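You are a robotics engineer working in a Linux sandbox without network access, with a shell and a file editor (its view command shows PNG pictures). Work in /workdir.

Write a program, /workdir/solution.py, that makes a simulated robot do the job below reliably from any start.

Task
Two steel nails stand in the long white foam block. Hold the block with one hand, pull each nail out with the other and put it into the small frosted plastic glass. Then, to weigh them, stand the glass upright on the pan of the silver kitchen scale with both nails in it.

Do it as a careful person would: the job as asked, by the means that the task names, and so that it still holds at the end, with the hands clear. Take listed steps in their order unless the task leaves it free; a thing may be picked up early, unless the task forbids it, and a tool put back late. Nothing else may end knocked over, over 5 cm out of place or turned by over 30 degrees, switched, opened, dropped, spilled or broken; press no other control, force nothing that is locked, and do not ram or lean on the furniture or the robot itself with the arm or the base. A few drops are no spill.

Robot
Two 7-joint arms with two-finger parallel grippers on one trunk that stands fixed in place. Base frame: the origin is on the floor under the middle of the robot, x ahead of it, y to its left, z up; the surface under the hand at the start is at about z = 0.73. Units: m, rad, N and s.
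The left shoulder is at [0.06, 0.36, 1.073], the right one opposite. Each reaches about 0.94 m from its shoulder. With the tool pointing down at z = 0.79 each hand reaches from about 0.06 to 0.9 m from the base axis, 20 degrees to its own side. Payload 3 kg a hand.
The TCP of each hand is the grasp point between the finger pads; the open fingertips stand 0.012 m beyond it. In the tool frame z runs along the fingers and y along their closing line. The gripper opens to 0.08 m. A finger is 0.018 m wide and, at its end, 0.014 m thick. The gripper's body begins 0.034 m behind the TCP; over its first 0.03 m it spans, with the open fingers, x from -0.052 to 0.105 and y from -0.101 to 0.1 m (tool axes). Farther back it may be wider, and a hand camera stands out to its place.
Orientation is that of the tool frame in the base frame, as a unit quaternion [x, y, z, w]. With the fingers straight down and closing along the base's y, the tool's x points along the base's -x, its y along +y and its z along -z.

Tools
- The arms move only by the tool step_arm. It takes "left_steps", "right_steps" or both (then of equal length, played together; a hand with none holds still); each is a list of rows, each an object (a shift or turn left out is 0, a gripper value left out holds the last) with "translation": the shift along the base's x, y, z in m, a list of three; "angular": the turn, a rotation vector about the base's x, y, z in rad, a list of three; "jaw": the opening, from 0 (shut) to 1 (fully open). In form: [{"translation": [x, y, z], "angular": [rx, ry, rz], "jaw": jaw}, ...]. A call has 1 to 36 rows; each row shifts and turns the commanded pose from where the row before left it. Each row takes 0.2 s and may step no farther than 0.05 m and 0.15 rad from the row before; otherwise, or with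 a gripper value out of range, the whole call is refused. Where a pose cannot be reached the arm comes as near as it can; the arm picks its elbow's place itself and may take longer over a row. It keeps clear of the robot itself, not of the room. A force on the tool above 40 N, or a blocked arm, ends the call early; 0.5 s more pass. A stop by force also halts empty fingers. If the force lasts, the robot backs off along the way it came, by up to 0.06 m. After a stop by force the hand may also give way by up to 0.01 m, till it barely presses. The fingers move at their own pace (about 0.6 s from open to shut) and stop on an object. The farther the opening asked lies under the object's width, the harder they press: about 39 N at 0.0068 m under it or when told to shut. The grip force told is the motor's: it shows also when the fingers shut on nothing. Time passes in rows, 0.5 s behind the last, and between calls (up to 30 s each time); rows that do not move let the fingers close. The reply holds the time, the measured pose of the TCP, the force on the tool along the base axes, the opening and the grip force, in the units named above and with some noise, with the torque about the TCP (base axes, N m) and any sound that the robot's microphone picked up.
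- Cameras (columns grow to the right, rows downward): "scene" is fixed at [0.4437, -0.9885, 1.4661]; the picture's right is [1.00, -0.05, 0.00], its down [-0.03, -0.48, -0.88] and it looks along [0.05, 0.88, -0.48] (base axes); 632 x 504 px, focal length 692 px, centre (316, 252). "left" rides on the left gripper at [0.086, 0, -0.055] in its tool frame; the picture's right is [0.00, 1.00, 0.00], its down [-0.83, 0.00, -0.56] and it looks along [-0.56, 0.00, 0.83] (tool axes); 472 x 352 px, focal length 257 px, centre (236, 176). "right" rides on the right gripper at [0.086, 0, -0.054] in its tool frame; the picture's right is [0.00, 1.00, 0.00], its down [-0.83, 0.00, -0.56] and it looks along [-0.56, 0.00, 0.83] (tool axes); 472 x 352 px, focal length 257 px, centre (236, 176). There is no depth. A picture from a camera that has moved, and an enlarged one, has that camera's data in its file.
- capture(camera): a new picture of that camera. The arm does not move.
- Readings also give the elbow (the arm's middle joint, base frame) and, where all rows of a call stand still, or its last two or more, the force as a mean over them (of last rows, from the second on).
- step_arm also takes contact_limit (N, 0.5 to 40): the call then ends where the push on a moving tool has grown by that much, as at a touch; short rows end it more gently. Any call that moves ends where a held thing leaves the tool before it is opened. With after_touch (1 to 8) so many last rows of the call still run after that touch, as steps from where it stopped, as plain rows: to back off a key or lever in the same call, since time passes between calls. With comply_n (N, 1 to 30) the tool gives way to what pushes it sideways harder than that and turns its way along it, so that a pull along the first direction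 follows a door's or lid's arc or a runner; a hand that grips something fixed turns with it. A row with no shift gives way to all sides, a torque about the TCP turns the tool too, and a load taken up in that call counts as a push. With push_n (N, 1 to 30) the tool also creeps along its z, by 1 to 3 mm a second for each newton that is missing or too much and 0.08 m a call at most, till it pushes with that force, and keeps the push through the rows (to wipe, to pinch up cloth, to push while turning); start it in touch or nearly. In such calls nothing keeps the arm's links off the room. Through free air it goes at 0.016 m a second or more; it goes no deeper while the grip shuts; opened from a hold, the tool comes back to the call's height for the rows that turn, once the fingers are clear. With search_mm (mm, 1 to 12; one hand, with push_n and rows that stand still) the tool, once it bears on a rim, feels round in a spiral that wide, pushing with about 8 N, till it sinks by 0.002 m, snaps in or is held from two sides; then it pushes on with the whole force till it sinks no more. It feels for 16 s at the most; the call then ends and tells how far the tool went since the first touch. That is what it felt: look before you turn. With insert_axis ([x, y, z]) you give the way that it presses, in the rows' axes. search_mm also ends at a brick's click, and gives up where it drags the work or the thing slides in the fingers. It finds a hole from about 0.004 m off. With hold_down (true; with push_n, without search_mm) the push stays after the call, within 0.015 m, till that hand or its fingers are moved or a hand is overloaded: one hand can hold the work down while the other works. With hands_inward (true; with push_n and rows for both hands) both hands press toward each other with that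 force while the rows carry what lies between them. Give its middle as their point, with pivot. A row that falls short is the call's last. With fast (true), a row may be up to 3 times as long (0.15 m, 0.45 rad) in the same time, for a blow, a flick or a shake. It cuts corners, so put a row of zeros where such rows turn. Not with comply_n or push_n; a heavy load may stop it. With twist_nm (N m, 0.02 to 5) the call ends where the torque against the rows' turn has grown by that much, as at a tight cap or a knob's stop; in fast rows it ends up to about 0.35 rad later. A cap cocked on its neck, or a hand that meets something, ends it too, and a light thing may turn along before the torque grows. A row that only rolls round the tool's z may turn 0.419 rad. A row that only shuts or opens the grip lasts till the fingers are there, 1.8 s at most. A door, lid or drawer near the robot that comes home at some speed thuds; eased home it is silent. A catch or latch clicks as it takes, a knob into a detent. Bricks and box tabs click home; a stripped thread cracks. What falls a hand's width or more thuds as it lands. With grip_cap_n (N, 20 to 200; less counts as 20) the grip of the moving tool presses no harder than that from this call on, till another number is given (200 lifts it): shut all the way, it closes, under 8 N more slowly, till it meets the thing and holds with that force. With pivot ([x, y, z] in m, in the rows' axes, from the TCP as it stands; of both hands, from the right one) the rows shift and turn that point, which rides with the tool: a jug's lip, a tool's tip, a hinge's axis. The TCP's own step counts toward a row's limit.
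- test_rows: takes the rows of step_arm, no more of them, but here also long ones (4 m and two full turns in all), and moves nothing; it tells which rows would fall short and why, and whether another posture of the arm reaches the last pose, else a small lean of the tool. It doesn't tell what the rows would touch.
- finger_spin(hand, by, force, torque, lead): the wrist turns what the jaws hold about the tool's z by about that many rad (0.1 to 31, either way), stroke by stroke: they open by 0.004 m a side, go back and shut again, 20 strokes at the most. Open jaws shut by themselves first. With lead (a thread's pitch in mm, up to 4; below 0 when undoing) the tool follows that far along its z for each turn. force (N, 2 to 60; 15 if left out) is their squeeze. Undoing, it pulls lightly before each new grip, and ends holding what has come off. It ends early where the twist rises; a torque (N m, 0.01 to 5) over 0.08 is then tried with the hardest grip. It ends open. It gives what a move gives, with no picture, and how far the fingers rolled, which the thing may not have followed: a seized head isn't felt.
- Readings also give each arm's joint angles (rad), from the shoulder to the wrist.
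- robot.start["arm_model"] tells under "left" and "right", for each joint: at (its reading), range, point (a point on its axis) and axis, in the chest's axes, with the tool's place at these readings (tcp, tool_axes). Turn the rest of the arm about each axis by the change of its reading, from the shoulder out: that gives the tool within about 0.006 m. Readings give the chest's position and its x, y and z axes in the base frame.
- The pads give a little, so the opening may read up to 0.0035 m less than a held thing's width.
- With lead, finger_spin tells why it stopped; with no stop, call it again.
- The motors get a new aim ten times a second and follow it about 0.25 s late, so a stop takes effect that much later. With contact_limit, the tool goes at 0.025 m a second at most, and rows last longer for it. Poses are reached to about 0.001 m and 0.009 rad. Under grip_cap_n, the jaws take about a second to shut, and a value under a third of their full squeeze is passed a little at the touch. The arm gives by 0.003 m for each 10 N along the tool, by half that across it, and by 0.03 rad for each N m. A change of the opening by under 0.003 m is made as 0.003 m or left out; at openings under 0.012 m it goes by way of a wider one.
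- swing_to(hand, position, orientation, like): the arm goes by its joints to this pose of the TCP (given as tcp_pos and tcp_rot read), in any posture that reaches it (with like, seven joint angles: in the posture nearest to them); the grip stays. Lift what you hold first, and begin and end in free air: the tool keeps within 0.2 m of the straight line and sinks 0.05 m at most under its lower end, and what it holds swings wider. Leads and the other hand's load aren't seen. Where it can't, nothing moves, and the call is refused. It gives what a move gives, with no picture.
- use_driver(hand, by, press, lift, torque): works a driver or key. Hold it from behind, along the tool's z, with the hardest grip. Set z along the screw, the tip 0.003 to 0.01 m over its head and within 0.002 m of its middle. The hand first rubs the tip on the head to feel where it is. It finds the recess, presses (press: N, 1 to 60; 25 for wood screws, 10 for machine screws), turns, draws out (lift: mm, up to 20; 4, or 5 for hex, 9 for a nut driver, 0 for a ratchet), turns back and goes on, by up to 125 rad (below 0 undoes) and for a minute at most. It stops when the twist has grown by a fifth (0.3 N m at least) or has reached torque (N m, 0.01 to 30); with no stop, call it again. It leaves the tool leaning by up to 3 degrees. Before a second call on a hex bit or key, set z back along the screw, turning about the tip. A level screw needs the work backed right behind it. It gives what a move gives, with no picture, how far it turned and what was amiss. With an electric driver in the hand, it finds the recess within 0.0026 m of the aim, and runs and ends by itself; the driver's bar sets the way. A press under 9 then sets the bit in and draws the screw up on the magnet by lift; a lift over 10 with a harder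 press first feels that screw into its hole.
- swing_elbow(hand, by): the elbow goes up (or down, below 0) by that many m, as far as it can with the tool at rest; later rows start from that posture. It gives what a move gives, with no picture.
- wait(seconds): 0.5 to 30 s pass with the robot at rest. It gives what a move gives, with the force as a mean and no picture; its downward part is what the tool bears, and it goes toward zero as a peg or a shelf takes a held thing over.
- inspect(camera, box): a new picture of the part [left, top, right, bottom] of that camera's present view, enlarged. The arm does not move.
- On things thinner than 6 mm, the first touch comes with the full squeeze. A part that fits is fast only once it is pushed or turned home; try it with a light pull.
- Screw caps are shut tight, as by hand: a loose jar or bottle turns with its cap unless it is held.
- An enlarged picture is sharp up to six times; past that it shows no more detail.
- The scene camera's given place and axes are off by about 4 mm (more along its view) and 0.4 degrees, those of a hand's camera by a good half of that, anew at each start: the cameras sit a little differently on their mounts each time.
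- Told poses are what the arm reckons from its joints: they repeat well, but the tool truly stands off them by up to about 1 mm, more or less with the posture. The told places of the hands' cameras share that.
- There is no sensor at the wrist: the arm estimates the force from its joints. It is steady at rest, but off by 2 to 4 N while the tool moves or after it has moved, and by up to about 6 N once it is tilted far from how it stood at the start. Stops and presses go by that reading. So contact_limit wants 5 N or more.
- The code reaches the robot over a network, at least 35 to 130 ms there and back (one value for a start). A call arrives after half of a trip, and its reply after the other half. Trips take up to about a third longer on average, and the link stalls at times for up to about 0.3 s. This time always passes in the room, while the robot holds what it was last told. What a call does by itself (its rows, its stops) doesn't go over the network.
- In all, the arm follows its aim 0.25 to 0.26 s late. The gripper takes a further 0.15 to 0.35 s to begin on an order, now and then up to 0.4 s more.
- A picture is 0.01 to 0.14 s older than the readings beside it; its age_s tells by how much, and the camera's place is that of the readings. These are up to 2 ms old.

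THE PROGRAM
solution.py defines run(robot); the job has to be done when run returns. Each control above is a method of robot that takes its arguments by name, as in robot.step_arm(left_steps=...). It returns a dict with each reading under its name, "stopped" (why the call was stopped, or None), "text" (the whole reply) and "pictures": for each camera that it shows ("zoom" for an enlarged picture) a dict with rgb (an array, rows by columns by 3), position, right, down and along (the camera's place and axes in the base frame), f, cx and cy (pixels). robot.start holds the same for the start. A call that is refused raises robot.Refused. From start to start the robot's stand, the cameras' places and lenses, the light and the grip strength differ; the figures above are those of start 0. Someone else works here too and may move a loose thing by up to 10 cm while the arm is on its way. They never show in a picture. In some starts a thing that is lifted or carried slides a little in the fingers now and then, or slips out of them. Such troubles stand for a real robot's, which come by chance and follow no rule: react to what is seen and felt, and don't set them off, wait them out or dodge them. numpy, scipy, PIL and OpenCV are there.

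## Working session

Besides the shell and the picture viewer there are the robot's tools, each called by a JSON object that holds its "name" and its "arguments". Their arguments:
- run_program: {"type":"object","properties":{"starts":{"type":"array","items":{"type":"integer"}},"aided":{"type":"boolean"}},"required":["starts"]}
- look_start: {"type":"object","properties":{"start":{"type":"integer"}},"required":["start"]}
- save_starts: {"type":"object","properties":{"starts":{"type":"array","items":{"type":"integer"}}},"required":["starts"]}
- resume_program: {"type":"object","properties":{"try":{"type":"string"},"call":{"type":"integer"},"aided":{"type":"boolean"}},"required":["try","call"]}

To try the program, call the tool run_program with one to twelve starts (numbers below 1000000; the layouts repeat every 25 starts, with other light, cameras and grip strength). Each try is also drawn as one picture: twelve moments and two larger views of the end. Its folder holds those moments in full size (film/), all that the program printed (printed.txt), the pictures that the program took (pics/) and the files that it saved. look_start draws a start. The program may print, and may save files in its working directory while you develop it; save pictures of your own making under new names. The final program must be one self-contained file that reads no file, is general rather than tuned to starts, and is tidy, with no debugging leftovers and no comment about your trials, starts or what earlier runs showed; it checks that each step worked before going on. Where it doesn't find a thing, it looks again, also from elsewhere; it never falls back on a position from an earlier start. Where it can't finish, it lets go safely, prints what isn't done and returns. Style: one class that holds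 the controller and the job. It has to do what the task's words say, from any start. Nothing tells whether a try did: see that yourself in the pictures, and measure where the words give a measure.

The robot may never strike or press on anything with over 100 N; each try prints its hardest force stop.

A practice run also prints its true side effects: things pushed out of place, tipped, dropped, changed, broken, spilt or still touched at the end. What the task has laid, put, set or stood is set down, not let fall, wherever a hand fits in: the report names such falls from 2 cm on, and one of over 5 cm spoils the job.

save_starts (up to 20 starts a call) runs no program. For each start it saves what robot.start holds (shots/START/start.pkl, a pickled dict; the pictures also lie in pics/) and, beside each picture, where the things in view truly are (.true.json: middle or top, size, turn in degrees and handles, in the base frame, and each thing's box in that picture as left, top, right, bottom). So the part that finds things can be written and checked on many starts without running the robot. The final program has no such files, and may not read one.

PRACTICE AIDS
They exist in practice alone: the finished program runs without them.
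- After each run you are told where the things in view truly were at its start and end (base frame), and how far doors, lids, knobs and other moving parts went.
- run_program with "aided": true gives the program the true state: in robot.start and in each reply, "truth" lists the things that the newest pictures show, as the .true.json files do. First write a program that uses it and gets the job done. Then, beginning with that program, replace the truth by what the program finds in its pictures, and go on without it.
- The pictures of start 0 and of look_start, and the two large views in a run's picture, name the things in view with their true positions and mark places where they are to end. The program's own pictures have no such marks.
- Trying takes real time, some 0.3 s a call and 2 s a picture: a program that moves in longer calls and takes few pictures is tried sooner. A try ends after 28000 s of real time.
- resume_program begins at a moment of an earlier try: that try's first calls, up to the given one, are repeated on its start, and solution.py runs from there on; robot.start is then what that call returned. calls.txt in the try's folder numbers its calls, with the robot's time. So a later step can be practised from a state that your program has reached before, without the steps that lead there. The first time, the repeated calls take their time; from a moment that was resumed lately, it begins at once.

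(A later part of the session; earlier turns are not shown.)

```bash
cd /workdir; cat > dev/fmt.sh <<'E'
cat $1/log.txt | sed -e 's/sz\[[^]]*\]//g' -e 's/real.*//' -e 's/ang [0-9.]*//' | awk '/^move/{printf "%s", $0; next}{print}' | sed -e 's/  */ /g' -e 's/stop None//' -e 's/the commanded pose is now the measured one//'
E
for s in 0 2 3 5 6; do echo == $s; sh dev/fmt.sh runs/008_start$s | grep -n -E "stopped|MOVED" | grep -v "MOVED frosted" | cut -c1-330; done; echo; sh dev/fmt.sh runs/008_start1 | head -24 | cut -c1-330
```

```text
== 0
24:move right to [0.69 0.099 0.803] err [-1.7 -0.8 0.6] F [-6.5, -2.9, 10.6] w 0.0799 g 0.1 stop stopped in row 3 (right hand): the force on the tool passed its limit at 40 N (the readings are from after the stop);  t 43.9 block [0.75, 0.1, 0.777] y-179.0 t0; glass [0.749, -0.049, 0.763] y90.0 t0; nail [0.795, 0.103, 0.835] y-17
== 2
16:move left to [0.7467 0.0017 0.9 ] err [0.8 0.8 0.3] F [0.3, 3.9, 0.8] w 0.0024 g 25.4  t 31.4 MOVED large marking tape roll [0.4, -0.525, 0.739] -> [0.285, -0.56, 0.739] 90.0 0
18:move left to [0.7467 0.0017 0.87 ] err [0.1 0.1 0.2] F [-0.7, 2.6, -0.6] w 0.0024 g 24.7  t 32.4 MOVED large marking tape roll [0.285, -0.56, 0.739] -> [0.4, -0.525, 0.739] 90.0 0
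19: MOVED large marking tape roll [0.4, -0.525, 0.739] -> [0.285, -0.56, 0.739] 90.0 0
21:move left to [0.7467 0.0017 0.7997] err [ 0.1 -0. -0. ] F [0.9, 3.0, -1.8] w 0.0024 g 25.0  t 34.1 MOVED large marking tape roll [0.285, -0.56, 0.739] -> [0.4, -0.525, 0.739] 90.0 0
22: MOVED large marking tape roll [0.4, -0.525, 0.739] -> [0.285, -0.56, 0.739] 90.0 0
24:move left to [0.7467 0.0017 0.7997] err [-0. -0. -0.] F [0.9, 3.0, -1.9] w 0.0135 g 0.2  t 35.7 MOVED large marking tape roll [0.285, -0.56, 0.739] -> [0.4, -0.525, 0.739] 90.0 0
25: MOVED large marking tape roll [0.4, -0.525, 0.739] -> [0.285, -0.56, 0.739] 90.0 0
27:move left to [0.7467 0.0017 0.8697] err [-0.2 0.5 -0.7] F [-0.8, -0.1, 0.5] w 0.0135 g 0.0  t 37.2 MOVED large marking tape roll [0.285, -0.56, 0.739] -> [0.4, -0.525, 0.739] 90.0 0
28: MOVED large marking tape roll [0.4, -0.525, 0.739] -> [0.285, -0.56, 0.739] 90.0 0
30:move left to [0.68 0.33 1. ] err [ 0.5 -1.1 -0.1] F [-0.5, 1.4, 0.1] w 0.0798 g 0.2  t 40.4 MOVED large marking tape roll [0.285, -0.56, 0.739] -> [0.4, -0.525, 0.739] 90.0 0
34:move right to [0.69 0.151 0.803] err [-1.8 0.4 0.3] F [0.3, 0.0, 0.1] w 0.0801 g 0.1 stop stopped in row 3 (right hand): the force on the tool passed its limit at 40 N (the readings are from after the stop);  t 46.4 block [0.75, 0.151, 0.776] y-179.0 t0; glass [0.749, 0.001, 0.763] y90.0 t0; nail [0.795, 0.153, 0.835] y-179.0
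44:move left to [0.749 0.001 0.9 ] err [ 0.6 1.3 -0.3] F [-1.1, 0.9, -0.8] w 0.0024 g 25.0  t 64.6 MOVED large marking tape roll [0.4, -0.525, 0.739] -> [0.285, -0.56, 0.739] 90.0 0
46:move left to [0.749 0.001 0.87 ] err [0.8 0.2 0.3] F [-1.2, 0.1, 0.4] w 0.0024 g 24.2  t 65.7 MOVED large marking tape roll [0.285, -0.56, 0.739] -> [0.4, -0.525, 0.739] 90.0 0
47: MOVED large marking tape roll [0.4, -0.525, 0.739] -> [0.285, -0.56, 0.739] 90.0 0
49:move left to [0.749 0.001 0.801] err [ 1. -0.1 0.5] F [-0.4, 2.9, 0.0] w 0.0024 g 24.9  t 67.3 MOVED large marking tape roll [0.285, -0.56, 0.739] -> [0.4, -0.525, 0.739] 90.0 0
50: MOVED large marking tape roll [0.4, -0.525, 0.739] -> [0.285, -0.56, 0.739] 90.0 0
52:move left to [0.749 0.001 0.801] err [1.1 0.3 0. ] F [0.0, 2.9, -0.1] w 0.0135 g 0.0  t 69.0 MOVED large marking tape roll [0.285, -0.56, 0.739] -> [0.4, -0.525, 0.739] 90.0 0
53: MOVED large marking tape roll [0.4, -0.525, 0.739] -> [0.285, -0.56, 0.739] 90.0 0
55:move left to [0.749 0.001 0.871] err [ 1. 0.7 -0.6] F [1.7, 1.2, -0.4] w 0.0135 g 0.0  t 70.4 MOVED large marking tape roll [0.285, -0.56, 0.739] -> [0.4, -0.525, 0.739] 90.0 0
56: MOVED large marking tape roll [0.4, -0.525, 0.739] -> [0.285, -0.56, 0.739] 90.0 0
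58:move left to [0.68 0.33 1. ] err [0.7 0.1 0.2] F [-1.4, 0.0, 0.3] w 0.0801 g 0.0  t 73.1 MOVED large marking tape roll [0.285, -0.56, 0.739] -> [0.4, -0.525, 0.739] 90.0 0
== 3
28:move left to [0.795 0.102 0.857] err [ 0.1 -0.7 -0.7] F [0.0, 0.2, 0.1] w 0.0025 g 21.6 stop stopped in row 3 (right hand): the held thing left the tool;  t 51.1 block [0.75, 0.1, 0.777] y-180.0 t0; glass [0.749, -0.05, 0.763] y90.0 t0 []
== 5
== 6

move right to [ 0.55 -0.25 1. ] err [-0.6 -0.2 0.4] F [-0.9, -1.4, 0.0] w 0.08 g 0.1  t 1.2 block [0.75, 0.05, 0.776] y-180.0 t0; glass [0.75, -0.1, 0.763] y90.0 t0; nail [0.701, 0.053, 0.835] y-180.0 t0; nail [0.795, 0.052, 0.835] y-180.0 t0 []
move left to [0.6171 0.2618 0.9978] err [-1. -0.3 0.1] F [-0.7, -0.1, 0.4] w 0.08 g 0.1  t 4.1 block [0.75, 0.05, 0.776] y-180.0 t0; glass [0.75, -0.1, 0.763] y90.0 t0; nail [0.701, 0.053, 0.835] y-180.0 t0; nail [0.795, 0.052, 0.835] y-180.0 t0 []
move left to [0.68 0.33 1. ] err [-1. 0.1 0. ] F [-1.0, -0.7, 0.5] w 0.08 g 0.0  t 7.1 block [0.75, 0.05, 0.776] y-180.0 t0; glass [0.75, -0.1, 0.763] y90.0 t0; nail [0.701, 0.053, 0.835] y-180.0 t0; nail [0.795, 0.052, 0.835] y-180.0 t0 []
move right to [0.59 0.05 0.933] err [ 0. -0.8 -0.5] F [-1.3, 0.5, -0.2] w 0.08 g 0.1  t 9.3 block [0.75, 0.05, 0.776] y-180.0 t0; glass [0.75, -0.1, 0.763] y90.0 t0; nail [0.795, 0.052, 0.835] y-180.0 t0 []
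move right to [0.615 0.05 0.848] err [-0.5 0.2 0.3] F [-1.3, 1.0, -0.3] w 0.08 g 0.1  t 10.5 block [0.75, 0.05, 0.776] y-180.0 t0; glass [0.75, -0.1, 0.763] y90.0 t0; nail [0.795, 0.052, 0.835] y-180.0 t0 []
move right to [0.64 0.05 0.803] err [-0.1 0.1 0.8] F [-2.3, 1.2, -0.4] w 0.08 g 0.0  t 11.6 block [0.75, 0.05, 0.776] y-180.0 t0; glass [0.75, -0.1, 0.763] y90.0 t0; nail [0.795, 0.052, 0.835] y-180.0 t0 []
move right to [0.64 0.05 0.803] err [-0.5 0.1 0.5] F [-1.4, 0.2, -0.3] w 0.0449 g 2.3 stop stopped in row 1 (right hand): the held thing left the tool;  t 12.8 block [0.75, 0.05, 0.777] y180.0 t0; glass [0.75, -0.1, 0.763] y90.0 t0; nail [0.795, 0.051, 0.835] y180.0 t0 []
move left to [0.701 0.053 0.93 ] err [-1.4 0.6 1. ] F [0.8, 1.0, 0.8] w 0.0244 g 0.1  t 14.9 block [0.75, 0.05, 0.777] y180.0 t0; glass [0.75, -0.1, 0.763] y90.0 t0; nail [0.795, 0.052, 0.835] y180.0 t0 []
move left to [0.701 0.053 0.857] err [-1.3 -0. 0. ] F [0.1, -0.1, 0.7] w 0.0244 g 0.0  t 17.1 block [0.75, 0.05, 0.777] y180.0 t0; glass [0.75, -0.1, 0.763] y90.0 t0; nail [0.795, 0.052, 0.835] y180.0 t0 []
move left to [0.701 0.053 0.857] err [-1.2 0.2 0.1] F [0.4, 0.5, 0.9] w 0.0024 g 40.0  t 18.8 block [0.75, 0.05, 0.777] y180.0 t0; glass [0.75, -0.1, 0.763] y90.0 t0; nail [0.795, 0.051, 0.835] y180.0 t0 []
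move left to [0.701 0.053 0.865] err [-1.1 -0. 0.8] F [-0.9, -0.5, -0.3] w 0.0024 g 40.2  t 20.4 block [0.75, 0.05, 0.777] y180.0 t0; glass [0.75, -0.1, 0.763] y90.0 t0; nail [0.795, 0.052, 0.835] y180.0 t0 ['heard: pop']
move left to [0.701 0.053 0.9 ] err [-1.6 0.2 0. ] F [0.2, 0.7, -0.1] w 0.0024 g 39.7  t 21.7 block [0.75, 0.05, 0.777] y180.0 t0; glass [0.75, -0.1, 0.763] y90.0 t0; nail [0.795, 0.052, 0.835] y180.0 t0 []
move right to [0.6395 0.0501 0.8035] err [-0.2 0.1 -0.5] F [-1.8, -0.2, -0.8] w 0.08 g 0.0  t 23.1 block [0.75, 0.05, 0.776] y180.0 t0; glass [0.75, -0.1, 0.763] y90.0 t0; nail [0.795, 0.052, 0.835] y180.0 t0 []
move right to [0.6 0.05 0.853] err [ 0. 0. -1.1] F [-0.3, 1.7, -1.2] w 0.08 g 0.0  t 24.1 block [0.75, 0.05, 0.776] y180.0 t0; glass [0.75, -0.1, 0.763] y90.0 t0; nail [0.795, 0.052, 0.835] y180.0 t0 []
move right to [ 0.42 -0.22 0.98] err [ 0.3 1.1 -0.1] F [-0.6, 1.1, -1.5] w 0.08 g 0.1  t 26.4 block [0.75, 0.05, 0.776] y180.0 t0; glass [0.75, -0.1, 0.763] y90.0 t0; nail [0.795, 0.052, 0.835] y180.0 t0 []
move left to [ 0.7444 -0.0963 0.9 ] err [-1.6 0.4 0.4] F [0.2, 1.2, 0.9] w 0.0024 g 40.0  t 27.9 block [0.75, 0.05, 0.776] y180.0 t0; glass [0.75, -0.1, 0.763] y90.0 t0; nail [0.795, 0.052, 0.835] y180.0 t0 []
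move left to [ 0.7444 -0.0963 0.87 ] err [-0.9 0.6 -0.1] F [-0.3, 0.4, 0.2] w 0.0024 g 40.6  t 28.8 block [0.75, 0.05, 0.776] y180.0 t0; glass [0.75, -0.1, 0.763] y90.0 t0; nail [0.795, 0.052, 0.835] y180.0 t0 []
move left to [ 0.7444 -0.0963 0.7966] err [-0.7 0.6 1.1] F [-0.2, 0.5, 1.2] w 0.0024 g 39.7  t 30.4 block [0.75, 0.05, 0.776] y180.0 t0; glass [0.75, -0.1, 0.763] y90.0 t0; nail [0.795, 0.052, 0.835] y180.0 t0 []
move left to [ 0.7444 -0.0963 0.7966] err [-1.5 0.3 0.8] F [0.1, 0.2, 0.6] w 0.0133 g 0.0  t 31.8 block [0.75, 0.05, 0.776] y180.0 t0; glass [0.747, -0.099, 0.763] y90.0 t0; nail [0.795, 0.052, 0.835] y180.0 t0 []
move left to [ 0.7444 -0.0963 0.8666] err [-1.4 0.6 -0.7] F [0.4, -0.1, 0.1] w 0.0133 g 0.0  t 33.1 block [0.75, 0.05, 0.776] y180.0 t0; glass [0.747, -0.099, 0.763] y90.0 t0; nail [0.795, 0.052, 0.835] y180.0 t0 []
move left to [0.68 0.33 1. ] err [-1.8 0.5 0. ] F [0.3, -1.6, 0.9] w 0.0798 g 0.1  t 36.1 block [0.75, 0.05, 0.776] y180.0 t0; glass [0.747, -0.099, 0.763] y90.0 t0; nail [0.795, 0.052, 0.835] y180.0 t0 []
move right to [0.64 0.05 0.933] err [-1. 0.3 0.5] F [-0.7, 0.4, -0.5] w 0.08 g 0.1  t 38.5 block [0.75, 0.05, 0.776] y180.0 t0; glass [0.747, -0.099, 0.763] y90.0 t0; nail [0.795, 0.052, 0.835] y180.0 t0 []
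move right to [0.665 0.05 0.848] err [-0.7 -0.3 1. ] F [-0.2, 0.8, -0.4] w 0.08 g 0.1  t 39.7 block [0.75, 0.05, 0.776] y180.0 t0; glass [0.747, -0.099, 0.763] y90.0 t0; nail [0.795, 0.052, 0.835] y180.0 t0 []
move right to [0.69 0.05 0.803] err [-0.6 1. 1.2] F [-1.2, -0.2, -1.2] w 0.08 g 0.1  t 40.9 block [0.75, 0.05, 0.776] y180.0 t0; glass [0.747, -0.099, 0.763] y90.0 t0; nail [0.795, 0.052, 0.835] y180.0 t0 []
```

```bash
cd /workdir && sh dev/fmt.sh runs/008_start1 | sed -n 25,50p | cut -c1-290 | sed -e 's/F \[[^]]*\]//'; sh dev/fmt.sh runs/008_start0 | sed -n 23,26p | cut -c1-330
```

```text
move right to [0.69 0.05 0.803] err [-0.4 0.5 0.9]  w 0.0447 g 2.1 stop stopped in row 3 (right hand): the held thing left the tool;  t 42.1 block [0.75, 0.05, 0.776] y180.0 t0; glass [0.747, -0.099, 0.763] y90.0 t0; nail [0.795, 0.052, 0.835] y180.0 t0 []
move left to [0.795 0.052 0.93 ] err [-1.6 -0.2 0.4]  w 0.0237 g 0.1  t 44.3 block [0.75, 0.05, 0.777] y180.0 t0; glass [0.747, -0.099, 0.763] y90.0 t0; nail [0.795, 0.052, 0.835] y180.0 t0 []
move left to [0.795 0.052 0.857] err [-0.8 0.2 1.2]  w 0.0237 g 0.1  t 47.2 block [0.75, 0.05, 0.777] y180.0 t0; glass [0.747, -0.099, 0.763] y90.0 t0; nail [0.795, 0.052, 0.835] y180.0 t0 []
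move left to [0.795 0.052 0.857] err [-1.6 0.4 0.7]  w 0.0024 g 40.0  t 48.7 block [0.75, 0.05, 0.777] y180.0 t0; glass [0.747, -0.099, 0.763] y90.0 t0; nail [0.795, 0.052, 0.835] y-179.0 t0 []
move left to [0.795 0.052 0.865] err [-1.5 -0.7 1. ]  w 0.0024 g 40.4  t 50.3 block [0.75, 0.05, 0.776] y180.0 t0; glass [0.747, -0.099, 0.763] y90.0 t0; nail [0.795, 0.051, 0.843] y-178.0 t0 ['heard: pop']
move left to [0.795 0.052 0.9 ] err [-1.5 -0.3 1.1]  w 0.0024 g 39.8  t 51.6 block [0.75, 0.05, 0.777] y180.0 t0; glass [0.747, -0.099, 0.763] y90.0 t0; nail [0.795, 0.051, 0.878] y-178.0 t0 []
move right to [0.6896 0.0505 0.8039] err [ 0.2 0. -0.2]  w 0.0798 g 0.0  t 53.2 block [0.75, 0.05, 0.776] y180.0 t0; glass [0.747, -0.099, 0.763] y90.0 t0; nail [0.795, 0.051, 0.878] y-178.0 t0 []
move right to [0.65 0.05 0.853] err [ 0.4 -0.4 -0. ]  w 0.0798 g 0.1  t 54.3 block [0.75, 0.05, 0.776] y180.0 t0; glass [0.747, -0.099, 0.763] y90.0 t0; nail [0.795, 0.051, 0.878] y-178.0 t0 []
move right to [ 0.42 -0.22 0.98] err [ 189.7 222.6 -105.1]  w 0.0798 g 0.0  t 57.3 block [0.75, 0.05, 0.776] y180.0 t0; glass [0.747, -0.099, 0.763] y90.0 t0; nail [0.795, 0.051, 0.878] y-178.0 t0 []
move left to [ 0.7446 -0.0974 0.9 ] err [27.2 83.9 1.2]  w 0.0024 g 40.2  t 60.6 block [0.75, 0.05, 0.776] y180.0 t0; glass [0.747, -0.099, 0.763] y90.0 t0; nail [0.775, -0.015, 0.879] y176.0 t4 []
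move left to [ 0.7446 -0.0974 0.87 ] err [27.1 83.9 30. ]  w 0.0024 g 39.8  t 61.4 block [0.75, 0.05, 0.776] y180.0 t0; glass [0.747, -0.099, 0.763] y90.0 t0; nail [0.775, -0.015, 0.878] y176.0 t4 []
move left to [ 0.7446 -0.0974 0.8002] err [27.1 84. 99.8]  w 0.0024 g 40.1  t 62.1 block [0.75, 0.05, 0.776] y180.0 t0; glass [0.747, -0.099, 0.763] y90.0 t0; nail [0.775, -0.015, 0.878] y176.0 t4 []
move left to [ 0.7446 -0.0974 0.8002] err [27.1 84. 99.8]  w 0.0133 g 0.0  t 63.7 block [0.75, 0.05, 0.776] y180.0 t0; glass [0.747, -0.099, 0.763] y90.0 t0; nail [0.712, 0.016, 0.732] y-98.0 t89 ['heard: thud']
move left to [ 0.7446 -0.0974 0.8702] err [26.8 84. 98.9]  w 0.0133 g 0.1  t 65.1 block [0.75, 0.05, 0.776] y180.0 t0; glass [0.747, -0.099, 0.763] y90.0 t0; nail [0.712, 0.016, 0.732] y-98.0 t89 []
move left to [0.68 0.33 1. ] err [26.6 83.3 98.9]  w 0.08 g 0.0  t 68.0 block [0.75, 0.05, 0.776] y180.0 t0; glass [0.747, -0.099, 0.763] y90.0 t0; nail [0.712, 0.016, 0.732] y-98.0 t89 []
move right to [ 0.747 -0.099 0.9 ] err [ 71. 178.3 -76. ]  w 0.0798 g 0.0  t 70.4 MOVED polystyrene foam block [0.75, 0.05, 0.776] -> [0.842, 0.064, 0.776] 179.0 0
 block [0.842, 0.064, 0.776] y179.0 t0; glass [0.747, -0.099, 0.763] y90.0 t0; nail [0.712, 0.016, 0.732] y-98.0 t89 []
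move right to [ 0.747 -0.099 0.83 ] err [ 68.7 178. -12.9]  w 0.0798 g 0.2  t 71.3 block [0.841, 0.065, 0.773] y179.0 t0; glass [0.747, -0.099, 0.763] y90.0 t0; nail [0.712, 0.016, 0.732] y-98.0 t89 []
move right to [ 0.747 -0.099 0.783] err [ 66. 177.7 27.4]  w 0.0798 g 0.0  t 72.3 block [0.841, 0.066, 0.771] y179.0 t0; glass [0.747, -0.099, 0.763] y90.0 t0; nail [0.712, 0.016, 0.732] y-98.0 t89 []
move right to [ 0.747 -0.099 0.783] err [ 66.1 176.9 22.1]  w 0.0701 g 4.8 stop stopped in row 1 (right hand): the force on the tool passed its limit at 40 N (the readings are from after the stop);  t 73.1 MOVED polystyrene foam block [0.841, 0.066, 0.771] -> [0.85, 0.07
 block [0.85, 0.073, 0.775] y178.0 t0; glass [0.747, -0.099, 0.763] y90.0 t0; nail [0.712, 0.016, 0.732] y-98.0 t89 []
move right to [0.8131 0.0779 0.8051] err [-0.1 0. 1.2]  w 0.0559 g 0.1  t 74.5 block [0.853, 0.074, 0.776] y178.0 t0; glass [0.747, -0.099, 0.763] y90.0 t0; nail [0.712, 0.016, 0.732] y-98.0 t89 []
move right to [0.8131 0.0779 0.8051] err [-0.1 0. 1.2]  w 0.0529 g 0.1  t 75.7 block [0.853, 0.075, 0.776] y178.0 t0; glass [0.747, -0.099, 0.763] y90.0 t0; nail [0.712, 0.016, 0.732] y-98.0 t89 []
move right to [0.8131 0.0779 0.8051] err [-0.1 0.1 1.2]  w 0.0501 g 0.2  t 76.8 block [0.853, 0.076, 0.776] y178.0 t0; glass [0.747, -0.099, 0.763] y90.0 t0; nail [0.712, 0.016, 0.732] y-98.0 t89 []
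move right to [ 0.747 -0.099 0.813] err [0. 0.5 0.8]  w 0.0499 g 0.3  t 81.2 MOVED polystyrene foam block [0.853, 0.076, 0.776] -> [0.801, -0.097, 0.776] -179.0 0
 MOVED frosted plastic glass [0.747, -0.099, 0.763] -> [0.741, -0.152, 0.763] 103.0 0
move right to [0.665 0.0985 0.848 ] err [-0.7 -0.4 0.8] F [-0.1, 0.6, -1.1] w 0.0799 g 0.0  t 42.4 block [0.75, 0.1, 0.776] y-179.0 t0; glass [0.749, -0.049, 0.763] y90.0 t0; nail [0.795, 0.102, 0.835] y-179.0 t0 []
move right to [0.69 0.099 0.803] err [-1.7 -0.8 0.6] F [-6.5, -2.9, 10.6] w 0.0799 g 0.1 stop stopped in row 3 (right hand): the force on the tool passed its limit at 40 N (the readings are from after the stop);  t 43.9 block [0.75, 0.1, 0.777] y-179.0 t0; glass [0.749, -0.049, 0.763] y90.0 t0; nail [0.795, 0.103, 0.835] y-179.0
move right to [0.6883 0.0982 0.8036] err [ 0. -0.4 0.2] F [-0.5, 1.7, 0.9] w 0.0465 g 1.3  t 45.6 block [0.751, 0.098, 0.777] y-179.0 t0; glass [0.749, -0.049, 0.763] y90.0 t0; nail [0.796, 0.101, 0.835] y-179.0 t0 []
move left to [0.795 0.1028 0.93 ] err [-0.6 1. 0. ] F [0.9, -0.5, 1.1] w 0.0234 g 0.1  t 48.3 block [0.751, 0.098, 0.777] y-179.0 t0; glass [0.749, -0.049, 0.763] y90.0 t0; nail [0.796, 0.101, 0.835] y-179.0 t0 []
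```

View /workdir/runs/008_start1/film.png

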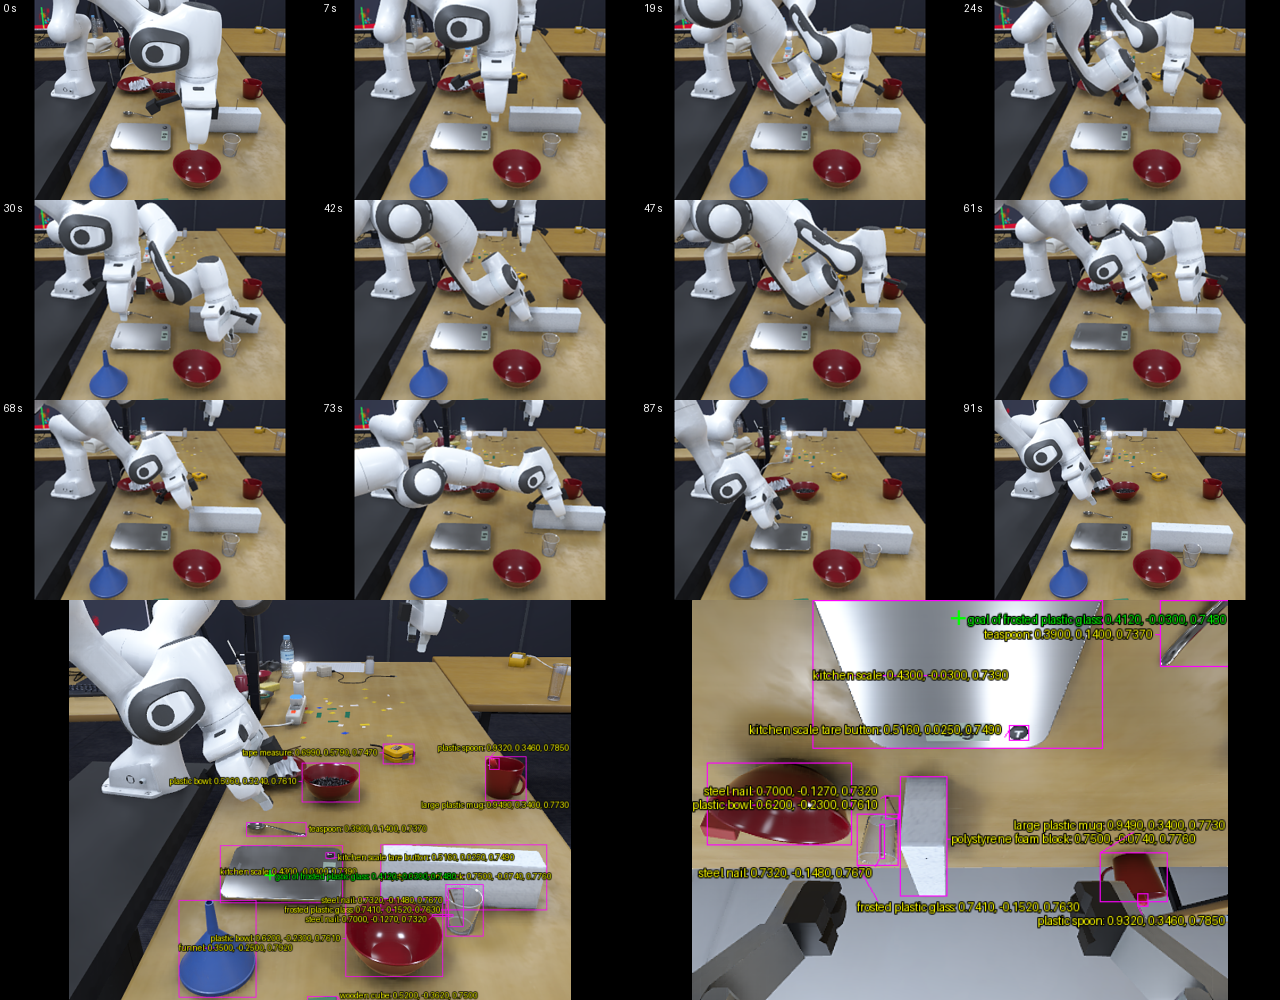

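```bash
cd /workdir && cat > dev/e6.py <<'E'
import builtins
import numpy as np
from scipy.spatial.transform import Rotation as Rot
def print(*a):
    with open("log.txt", "a") as f: builtins.print(*a, file=f)
DOWN = np.diag([-1.0, 1.0, -1.0])
SH = {'left': np.array([0.06, 0.36]), 'right': np.array([0.06, -0.36])}
SIDE = {'left': 1, 'right': -1}
def frame(yaw, lean):
    return Rot.from_euler('ZY', [yaw, -lean], degrees=True).as_matrix() @ DOWN
class A:
    def __init__(s, robot):
        s.robot = robot; s.last = robot.start; s.att = {'left': (0, 0), 'right': (0, 0)}; s.known = {}; s.note()
    def note(s):
        for t in s.last.get('truth', []):
            n = t['name']
            if 'centre' in t and any(w in n for w in ('foam', 'glass', 'scale')):
                o = s.known.get(n)
                if o and np.linalg.norm(np.subtract(o['centre'], t['centre'])) > 0.008 and not getattr(s, 'carry', False):
                    print('   MOVED', n, o['centre'], '->', t['centre'], t.get('yaw'), t.get('tilt'))
            s.known[n] = t
    def pose(s, h):
        return np.array(s.last[h+'_tcp_pos']), Rot.from_quat(s.last[h+'_tcp_rot']).as_matrix()
    def rows(s, h, way, step=0.04, jaw=None):
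        p, R = s.pose(h); a = np.array(s.att[h], float); out = []
        for q, b in way:
            q = np.array(q, float); b = a if b is None else np.array(b, float)
            n = max(1, int(np.ceil(max(np.linalg.norm(q-p)/step, np.linalg.norm(b-a)/7.5))))
            for k in range(1, n+1):
                Q = frame(*(a+(b-a)*k/n))
                row = {'translation': ((q-p)/n).tolist(), 'angular': Rot.from_matrix(Q@R.T).as_rotvec().tolist()}
                if jaw is not None: row['jaw'] = jaw/0.08
                out.append(row); R = Q
            p, a = q, b
        return out, p, a
    def log(s, h, what):
        r = s.last; p, R = s.pose(h)
        th = '; '.join(f"{t['name'].split()[-1]} {t['centre']} y{t['yaw']:.0f} t{t['tilt']}" for t in r.get('truth', []) if any(w in t['name'] for w in ('foam', 'nail', 'glass')))
        heard = [l for l in r['text'].split('\n') if 'heard' in l]
        print(f"{r['clock']} {h} {what} at {p.round(4)} w {r[h+'_gripper_width']} g {r[h+'_grip_force']} {r['stopped'] or ''} {heard or ''} | {th}")
    def go(s, h, way, step=0.04, jaw=None, **kw):
        rows, p, a = s.rows(h, way, step, jaw)
        for i in range(0, len(rows), 36):
            s.last = s.robot.step_arm(**{h+'_steps': rows[i:i+36]}, **kw)
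            if s.last['stopped']: break
        s.note()
        e = np.linalg.norm(s.pose(h)[0]-p)
        s.log(h, f'go {a.round(0)} ' + (f'SHORT {e:.3f}' if e > 0.004 else ''))
        R = s.pose(h)[1]; yaw = np.degrees(np.arctan2(-R[0, 1], R[1, 1])); yaw += 360*round((a[0]-yaw)/360)
        lean = np.degrees(np.arctan2(-R[2, 0], -R[2, 2]))
        s.att[h] = (yaw, lean)
        if e > 0.004:
            if s.last['stopped'] and 'left the tool' in s.last['stopped']: return s.go(h, way[-1:], step, jaw, **kw)
            raise RuntimeError('short')
    def jaw(s, h, w, n=3):
        s.last = s.robot.step_arm(**{h+'_steps': [{'jaw': w/0.08}]*n}); s.note(); s.log(h, f'jaw {w}')
    def can(s, h, way):
        t = s.robot.test_rows(**{h+'_steps': s.rows(h, way)[0][:36]})['text']
        if 'every row' not in t: print('    no', way[-1][1], t[t.find(':'):][:130])
        return 'every row' in t
def run(robot):
    try: job(robot)
    except RuntimeError as e: print('FAILED', e)
def job(robot):
    c = A(robot); H, P = 'left', 'right'
    blk = lambda: c.known['polystyrene foam block']
    gl = lambda: np.array(c.known['frosted plastic glass']['centre'])
    flip = -180*SIDE[P]
    c.go(P, [([0.62, -0.25, 1.0], (flip+20, 0))])
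    offs = [np.array([-0.049, 0.003]), np.array([0.045, 0.002])]
    for _ in range(3):
        b = np.array(blk()['centre']); yaw = (blk()['yaw'] + 90) % 180 - 90
        u = np.array([np.cos(np.radians(yaw)), np.sin(np.radians(yaw)), 0]); v = np.cross([0, 0, 1], u)
        g = b + u*(-0.11); g[2] = 0.806
        c.go(H, [(g - 0.05*u + [0, 0, 0.13], (yaw, 35))], jaw=0.08)
        c.go(H, [(g - 0.025*u + [0, 0, 0.045], None)])
        if np.linalg.norm(np.array(blk()['centre']) - b) < 0.004: break
    c.go(H, [(g, None)], step=0.02)
    c.jaw(H, 0.046)
    for k in (0, 1):
        n = b + u*offs[k][0] + v*offs[k][1]
        d = n[:2] - SH[P]; dist = np.linalg.norm(d); head = np.degrees(np.arctan2(d[1], d[0]))
        for lean, dh in [(l, dh) for l in range(0, 51, 5) for dh in (0, 15, -15)]:
            if 0.719 + 0.207*np.sin(np.radians(lean)) + 0.088*np.cos(np.radians(lean)) < dist + 0.015: continue
            att = (head + dh + flip, -lean)
            way = [([n[0], n[1], 0.93], att), ([n[0], n[1], 0.859], att)]
            if c.can(P, way): break
        else: raise RuntimeError('no way')
        c.go(P, way[:1], jaw=0.024); c.go(P, way[1:], step=0.02)
        c.jaw(P, 0)
        c.go(P, [([n[0], n[1], 0.865], None)], step=0.002)
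        c.go(P, [([n[0], n[1], 0.90], None)], step=0.01)
        for _ in range(3):
            p = gl(); d = p[:2] - SH[P]
            a2 = (np.degrees(np.arctan2(d[1], d[0])) + flip, -lean + 7)
            c.go(P, [([p[0], p[1], 0.90], a2)])
            c.go(P, [([p[0], p[1], 0.87], a2)])
            if np.linalg.norm(gl() - p) < 0.004: break
        c.go(P, [([p[0], p[1], 0.802], a2)], step=0.015)
        c.jaw(P, 0.0125)
        c.go(P, [([p[0], p[1], 0.90], a2)], step=0.02)
    c.jaw(H, 0.08)
    c.go(H, [(g - 0.04*u + [0, 0, 0.06], None), ([0.5, 0.33, 1.0], (0, 0))])
    c.go(P, [([0.68, p[1]-0.05, 0.97], (0, 0))], jaw=0.08)
    for _ in range(3):
        p = gl()
        c.go(P, [([p[0], p[1], 0.90], (0, 0))])
        c.go(P, [([p[0], p[1], 0.83], None)])
        if np.linalg.norm(gl() - p) < 0.004: break
    c.go(P, [([p[0], p[1], 0.783], None)], step=0.015)
    c.jaw(P, 0.060); c.jaw(P, 0.053)
    c.carry = True
    c.go(P, [([p[0], p[1], 0.813], None)], step=0.01)
    s = c.known['kitchen scale pan']['top']
    c.go(P, [([(s[0]+p[0])/2, (s[1]+p[1])/2, 0.813], None)], step=0.02)
    for _ in range(2):
        s = c.known['kitchen scale pan']['top']
        c.go(P, [([s[0], s[1], 0.813], None)], step=0.02)
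    c.go(P, [([s[0], s[1], 0.8015], None)], step=0.004)
    c.jaw(P, 0.08)
    c.go(P, [([s[0], s[1], 0.92], None)], step=0.02)
E
cp dev/e6.py solution.py
```

```text
(no output)
```

{"name": "run_program", "arguments": {"starts": [7,8,9,10,11,12], "aided": true}}

```text
start 7: the program ran to its end; ended at 73 s after 42 calls; force stops 0; side effects: none; picture: runs/009_start7/film.png
truly, at the start (base frame, m): polystyrene foam block middle [0.75, 0.05, 0.776], turned -180.0 degrees; frosted plastic glass middle [0.75, -0.1, 0.763], turned 90.0 degrees; kitchen scale pan top [0.412, -0.03, 0.748], turned 90.0 degrees; plastic bowl middle [0.62, -0.23, 0.761], turned 90.0 degrees; wooden cube middle [0.52, -0.362, 0.75], turned 98.0 degrees; funnel middle [0.35, -0.25, 0.792], turned 110.0 degrees; plastic bowl middle [0.506, 0.324, 0.761], turned 90.0 degrees; kitchen scale middle [0.43, -0.03, 0.739], turned 90.0 degrees; steel nail middle [0.701, 0.053, 0.835], turned -180.0 degrees; kitchen scale tare button middle [0.516, 0.025, 0.749], slid to -0.0 (shut 0.0, open 0.002); teaspoon middle [0.39, 0.14, 0.737], turned 170.0 degrees; wooden cube middle [0.705, -0.375, 0.75], turned 60.0 degrees; wooden cube middle [0.645, -0.445, 0.75], turned 102.0 degrees; sorting tray middle [0.37, -0.46, 0.745], turned 93.0 degrees; steel nail middle [0.795, 0.052, 0.835], turned -180.0 degrees; wooden cube middle [0.615, -0.505, 0.75], turned 117.0 degrees
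truly, at the end (base frame, m): polystyrene foam block middle [0.751, 0.05, 0.776], turned 180.0 degrees; frosted plastic glass middle [0.413, -0.031, 0.781], turned 90.0 degrees; kitchen scale pan top [0.412, -0.03, 0.748], turned 90.0 degrees; steel nail middle [0.424, -0.027, 0.786], turned 170.0 degrees; steel nail middle [0.421, -0.025, 0.785], turned 155.0 degrees; kitchen scale middle [0.43, -0.03, 0.739], turned 90.0 degrees; kitchen scale tare button middle [0.516, 0.025, 0.749], slid to -0.0 (shut 0.0, open 0.002); plastic bowl middle [0.506, 0.324, 0.761], turned 90.0 degrees; teaspoon middle [0.39, 0.14, 0.737], turned 170.0 degrees; funnel middle [0.35, -0.25, 0.792], turned 110.0 degrees; crumpled tissue middle [0.357, 0.445, 0.747], its own corners [[0.382, 0.5, 0.752], [0.391, 0.506, 0.759], [0.292, 0.475, 0.739], [0.296, 0.476, 0.734]], 28% lying open; deep plastic plate middle [0.338, 0.435, 0.746], turned 90.0 degrees; plastic bowl middle [0.62, -0.23, 0.761], turned 90.0 degrees; wooden cube middle [0.52, -0.362, 0.75], turned 98.0 degrees; tape measure middle [0.699, 0.578, 0.747], turned 37.0 degrees; hex key middle [0.376, 0.623, 0.732], turned 45.0 degrees
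truly, parts that move: kitchen scale tare button slides from 0 (shut) to 2 (open) mm: -0 at the start, -0 to -0 on the way, -0 at the end

start 8: the program ran to its end; ended at 14 s after 32 calls; force stops 0; side effects: foam block is still touched; picture: runs/009_start8/film.png
truly, at the start (base frame, m): polystyrene foam block middle [0.75, 0.15, 0.776], turned -180.0 degrees; frosted plastic glass middle [0.75, 0.0, 0.763], turned 90.0 degrees; kitchen scale pan top [0.412, 0.07, 0.748], turned 90.0 degrees; plastic bowl middle [0.62, -0.13, 0.761], turned 90.0 degrees; wooden cube middle [0.52, -0.262, 0.75], turned 98.0 degrees; steel nail middle [0.701, 0.153, 0.835], turned -180.0 degrees; wooden cube middle [0.705, -0.275, 0.75], turned 60.0 degrees; wooden cube middle [0.645, -0.345, 0.75], turned 102.0 degrees; wooden cube middle [0.615, -0.405, 0.75], turned 117.0 degrees; steel nail middle [0.795, 0.152, 0.835], turned -180.0 degrees; plastic bowl middle [0.506, 0.424, 0.761], turned 90.0 degrees; kitchen scale tare button middle [0.516, 0.125, 0.749], slid to -0.0 (shut 0.0, open 0.002); funnel middle [0.35, -0.15, 0.792], turned 110.0 degrees; wooden cube middle [0.51, -0.452, 0.75], turned 68.0 degrees; wooden cube middle [0.715, -0.46, 0.75], turned 131.0 degrees; teaspoon middle [0.39, 0.24, 0.737], turned 170.0 degrees
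truly, at the end (base frame, m): polystyrene foam block middle [0.75, 0.151, 0.777], turned -180.0 degrees; frosted plastic glass middle [0.75, 0.0, 0.763], turned 90.0 degrees; kitchen scale pan top [0.412, 0.07, 0.748], turned 90.0 degrees; steel nail middle [0.701, 0.153, 0.835], turned -180.0 degrees; kitchen scale tare button middle [0.516, 0.125, 0.749], slid to -0.0 (shut 0.0, open 0.002); steel nail middle [0.795, 0.153, 0.835], turned -180.0 degrees; kitchen scale middle [0.43, 0.07, 0.739], turned 90.0 degrees; wooden cube middle [0.705, -0.275, 0.75], turned 60.0 degrees; wooden cube middle [0.645, -0.345, 0.75], turned 102.0 degrees; wooden cube middle [0.52, -0.262, 0.75], turned 98.0 degrees; plastic bowl middle [0.62, -0.13, 0.761], turned 90.0 degrees; wooden cube middle [0.615, -0.405, 0.75], turned 117.0 degrees; plastic bowl middle [0.506, 0.424, 0.761], turned 90.0 degrees; wooden cube middle [0.51, -0.452, 0.75], turned 68.0 degrees; wooden cube middle [0.715, -0.46, 0.75], turned 131.0 degrees; funnel middle [0.35, -0.15, 0.792], turned 110.0 degrees
truly, parts that move: kitchen scale tare button slides from 0 (shut) to 2 (open) mm: -0 at the start, -0 to -0 on the way, -0 at the end

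start 9: the program ran to its end; ended at 73 s after 46 calls; force stops 0; side effects: none; picture: runs/009_start9/film.png
truly, at the start (base frame, m): polystyrene foam block middle [0.75, 0.1, 0.776], turned -180.0 degrees; frosted plastic glass middle [0.75, -0.05, 0.763], turned 90.0 degrees; kitchen scale pan top [0.412, 0.02, 0.748], turned 90.0 degrees; plastic bowl middle [0.62, -0.18, 0.761], turned 90.0 degrees; wooden cube middle [0.705, -0.325, 0.75], turned 60.0 degrees; wooden cube middle [0.52, -0.312, 0.75], turned 98.0 degrees; steel nail middle [0.701, 0.103, 0.835], turned -180.0 degrees; wooden cube middle [0.645, -0.395, 0.75], turned 102.0 degrees; kitchen scale tare button middle [0.516, 0.075, 0.749], slid to -0.0 (shut 0.0, open 0.002); plastic bowl middle [0.506, 0.374, 0.761], turned 90.0 degrees; teaspoon middle [0.39, 0.19, 0.737], turned 170.0 degrees; steel nail middle [0.795, 0.102, 0.835], turned -180.0 degrees; wooden cube middle [0.615, -0.455, 0.75], turned 117.0 degrees; kitchen scale middle [0.43, 0.02, 0.739], turned 90.0 degrees; funnel middle [0.35, -0.2, 0.792], turned 110.0 degrees; wooden cube middle [0.715, -0.51, 0.75], turned 131.0 degrees
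truly, at the end (base frame, m): polystyrene foam block middle [0.75, 0.101, 0.776], turned 180.0 degrees; frosted plastic glass middle [0.412, 0.02, 0.781], turned 90.0 degrees; kitchen scale pan top [0.412, 0.02, 0.748], turned 90.0 degrees; steel nail middle [0.422, 0.026, 0.786], turned 146.0 degrees; steel nail middle [0.421, 0.022, 0.785], turned 173.0 degrees; kitchen scale middle [0.43, 0.02, 0.739], turned 90.0 degrees; kitchen scale tare button middle [0.516, 0.075, 0.749], slid to -0.0 (shut 0.0, open 0.002); plastic bowl middle [0.506, 0.374, 0.761], turned 90.0 degrees; teaspoon middle [0.39, 0.19, 0.737], turned 170.0 degrees; funnel middle [0.35, -0.2, 0.792], turned 110.0 degrees; plastic bowl middle [0.62, -0.18, 0.761], turned 90.0 degrees; crumpled tissue middle [0.357, 0.495, 0.747], its own corners [[0.382, 0.55, 0.752], [0.391, 0.556, 0.759], [0.292, 0.525, 0.739], [0.296, 0.526, 0.734]], 28% lying open; deep plastic plate middle [0.338, 0.485, 0.746], turned 90.0 degrees; wooden cube middle [0.52, -0.312, 0.75], turned 98.0 degrees; tape measure middle [0.699, 0.628, 0.747], turned 37.0 degrees
truly, parts that move: kitchen scale tare button slides from 0 (shut) to 2 (open) mm: -0 at the start, -0 to -0 on the way, -0 at the end

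start 10: the program ran to its end; ended at 76 s after 42 calls; force stops 0; side effects: none; picture: runs/009_start10/film.png
truly, at the start (base frame, m): polystyrene foam block middle [0.75, 0.05, 0.776], turned -180.0 degrees; frosted plastic glass middle [0.75, -0.1, 0.763], turned 90.0 degrees; kitchen scale pan top [0.412, -0.03, 0.748], turned 90.0 degrees; steel nail middle [0.701, 0.053, 0.835], turned -180.0 degrees; steel nail middle [0.795, 0.052, 0.835], turned -180.0 degrees; funnel middle [0.35, -0.25, 0.792], turned 110.0 degrees; wooden cube middle [0.52, -0.362, 0.75], turned 98.0 degrees; plastic bowl middle [0.506, 0.324, 0.761], turned 90.0 degrees; plastic bowl middle [0.62, -0.23, 0.761], turned 90.0 degrees; kitchen scale tare button middle [0.516, 0.025, 0.749], slid to -0.0 (shut 0.0, open 0.002); plastic spoon middle [0.932, 0.346, 0.785], turned 31.0 degrees; sorting tray middle [0.37, -0.46, 0.745], turned 93.0 degrees; wooden cube middle [0.645, -0.445, 0.75], turned 102.0 degrees; wooden cube middle [0.705, -0.375, 0.75], turned 60.0 degrees; kitchen scale middle [0.43, -0.03, 0.739], turned 90.0 degrees; large plastic mug middle [0.949, 0.34, 0.773], turned -60.0 degrees
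truly, at the end (base frame, m): polystyrene foam block middle [0.75, 0.05, 0.776], turned -180.0 degrees; frosted plastic glass middle [0.411, -0.03, 0.781], turned 90.0 degrees; kitchen scale pan top [0.412, -0.03, 0.748], turned 90.0 degrees; steel nail middle [0.418, -0.023, 0.785], turned 169.0 degrees; steel nail middle [0.419, -0.028, 0.785], turned 166.0 degrees; kitchen scale middle [0.43, -0.03, 0.739], turned 90.0 degrees; kitchen scale tare button middle [0.516, 0.025, 0.749], slid to -0.0 (shut 0.0, open 0.002); plastic bowl middle [0.506, 0.324, 0.761], turned 90.0 degrees; teaspoon middle [0.39, 0.14, 0.737], turned 170.0 degrees; funnel middle [0.35, -0.25, 0.792], turned 110.0 degrees; crumpled tissue middle [0.357, 0.445, 0.747], its own corners [[0.381, 0.5, 0.752], [0.391, 0.506, 0.759], [0.292, 0.475, 0.739], [0.296, 0.476, 0.734]], 28% lying open; deep plastic plate middle [0.338, 0.435, 0.746], turned 90.0 degrees; plastic bowl middle [0.62, -0.23, 0.761], turned 90.0 degrees; wooden cube middle [0.52, -0.362, 0.75], turned 98.0 degrees
truly, parts that move: kitchen scale tare button slides from 0 (shut) to 2 (open) mm: -0 at the start, -0 to -0 on the way, -0 at the end

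start 11: the program ran to its end; ended at 13 s after 32 calls; force stops 0; side effects: foam block is still touched; picture: runs/009_start11/film.png
truly, at the start (base frame, m): polystyrene foam block middle [0.75, 0.15, 0.776], turned -180.0 degrees; frosted plastic glass middle [0.75, 0.0, 0.763], turned 90.0 degrees; kitchen scale pan top [0.412, 0.07, 0.748], turned 90.0 degrees; plastic bowl middle [0.62, -0.13, 0.761], turned 90.0 degrees; plastic bowl middle [0.506, 0.424, 0.761], turned 90.0 degrees; kitchen scale tare button middle [0.516, 0.125, 0.749], slid to -0.0 (shut 0.0, open 0.002); teaspoon middle [0.39, 0.24, 0.737], turned 170.0 degrees; wooden cube middle [0.705, -0.275, 0.75], turned 60.0 degrees; wooden cube middle [0.52, -0.262, 0.75], turned 98.0 degrees; steel nail middle [0.795, 0.152, 0.835], turned -180.0 degrees; kitchen scale middle [0.43, 0.07, 0.739], turned 90.0 degrees; wooden cube middle [0.645, -0.345, 0.75], turned 102.0 degrees; funnel middle [0.35, -0.15, 0.792], turned 110.0 degrees; wooden cube middle [0.615, -0.405, 0.75], turned 117.0 degrees; crumpled tissue middle [0.357, 0.545, 0.747], its own corners [[0.382, 0.6, 0.752], [0.391, 0.606, 0.759], [0.292, 0.575, 0.739], [0.296, 0.576, 0.734]], 28% lying open; deep plastic plate middle [0.338, 0.535, 0.746], turned 90.0 degrees
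truly, at the end (base frame, m): polystyrene foam block middle [0.751, 0.15, 0.777], turned -180.0 degrees; frosted plastic glass middle [0.75, 0.0, 0.763], turned 90.0 degrees; kitchen scale pan top [0.412, 0.07, 0.748], turned 90.0 degrees; kitchen scale tare button middle [0.516, 0.125, 0.749], slid to -0.0 (shut 0.0, open 0.002); steel nail middle [0.795, 0.152, 0.833], turned -180.0 degrees; kitchen scale middle [0.43, 0.07, 0.739], turned 90.0 degrees; wooden cube middle [0.705, -0.275, 0.75], turned 60.0 degrees; wooden cube middle [0.645, -0.345, 0.75], turned 102.0 degrees; wooden cube middle [0.52, -0.262, 0.75], turned 98.0 degrees; plastic bowl middle [0.62, -0.13, 0.761], turned 90.0 degrees; wooden cube middle [0.615, -0.405, 0.75], turned 117.0 degrees; teaspoon middle [0.39, 0.24, 0.737], turned 170.0 degrees; plastic bowl middle [0.506, 0.424, 0.761], turned 90.0 degrees; wooden cube middle [0.51, -0.452, 0.75], turned 68.0 degrees; wooden cube middle [0.715, -0.46, 0.75], turned 131.0 degrees; funnel middle [0.35, -0.15, 0.792], turned 110.0 degrees
truly, parts that move: kitchen scale tare button slides from 0 (shut) to 2 (open) mm: -0 at the start, -0 to -0 on the way, -0 at the end

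start 12: the program ran to its end; ended at 17 s after 38 calls; force stops 0; side effects: foam block is still touched; picture: runs/009_start12/film.png
truly, at the start (base frame, m): polystyrene foam block middle [0.75, 0.1, 0.776], turned -180.0 degrees; frosted plastic glass middle [0.75, -0.05, 0.763], turned 90.0 degrees; kitchen scale pan top [0.412, 0.02, 0.748], turned 90.0 degrees; plastic bowl middle [0.62, -0.18, 0.761], turned 90.0 degrees; funnel middle [0.35, -0.2, 0.792], turned 110.0 degrees; steel nail middle [0.701, 0.103, 0.835], turned -180.0 degrees; wooden cube middle [0.52, -0.312, 0.75], turned 98.0 degrees; plastic bowl middle [0.506, 0.374, 0.761], turned 90.0 degrees; kitchen scale middle [0.43, 0.02, 0.739], turned 90.0 degrees; steel nail middle [0.795, 0.102, 0.835], turned -180.0 degrees; kitchen scale tare button middle [0.516, 0.075, 0.749], slid to -0.0 (shut 0.0, open 0.002); wooden cube middle [0.705, -0.325, 0.75], turned 60.0 degrees; wooden cube middle [0.645, -0.395, 0.75], turned 102.0 degrees; sorting tray middle [0.37, -0.41, 0.745], turned 93.0 degrees; teaspoon middle [0.39, 0.19, 0.737], turned 170.0 degrees; plastic spoon middle [0.932, 0.396, 0.785], turned 31.0 degrees
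truly, at the end (base frame, m): polystyrene foam block middle [0.75, 0.099, 0.777], turned 180.0 degrees; frosted plastic glass middle [0.75, -0.05, 0.763], turned 90.0 degrees; kitchen scale pan top [0.412, 0.02, 0.748], turned 90.0 degrees; steel nail middle [0.702, 0.102, 0.833], turned 180.0 degrees; steel nail middle [0.795, 0.101, 0.833], turned 179.0 degrees; kitchen scale middle [0.43, 0.02, 0.739], turned 90.0 degrees; plastic bowl middle [0.62, -0.18, 0.761], turned 90.0 degrees; wooden cube middle [0.705, -0.325, 0.75], turned 60.0 degrees; wooden cube middle [0.52, -0.312, 0.75], turned 98.0 degrees; wooden cube middle [0.645, -0.395, 0.75], turned 102.0 degrees; teaspoon middle [0.39, 0.19, 0.737], turned 170.0 degrees; plastic bowl middle [0.506, 0.374, 0.761], turned 90.0 degrees; wooden cube middle [0.615, -0.455, 0.75], turned 117.0 degrees; funnel middle [0.35, -0.2, 0.792], turned 110.0 degrees; wooden cube middle [0.51, -0.502, 0.75], turned 68.0 degrees; wooden cube middle [0.715, -0.51, 0.75], turned 131.0 degrees
truly, parts that move: kitchen scale tare button slides from 0 (shut) to 2 (open) mm: -0 at the start, -0 to -0 on the way, -0 at the end
```

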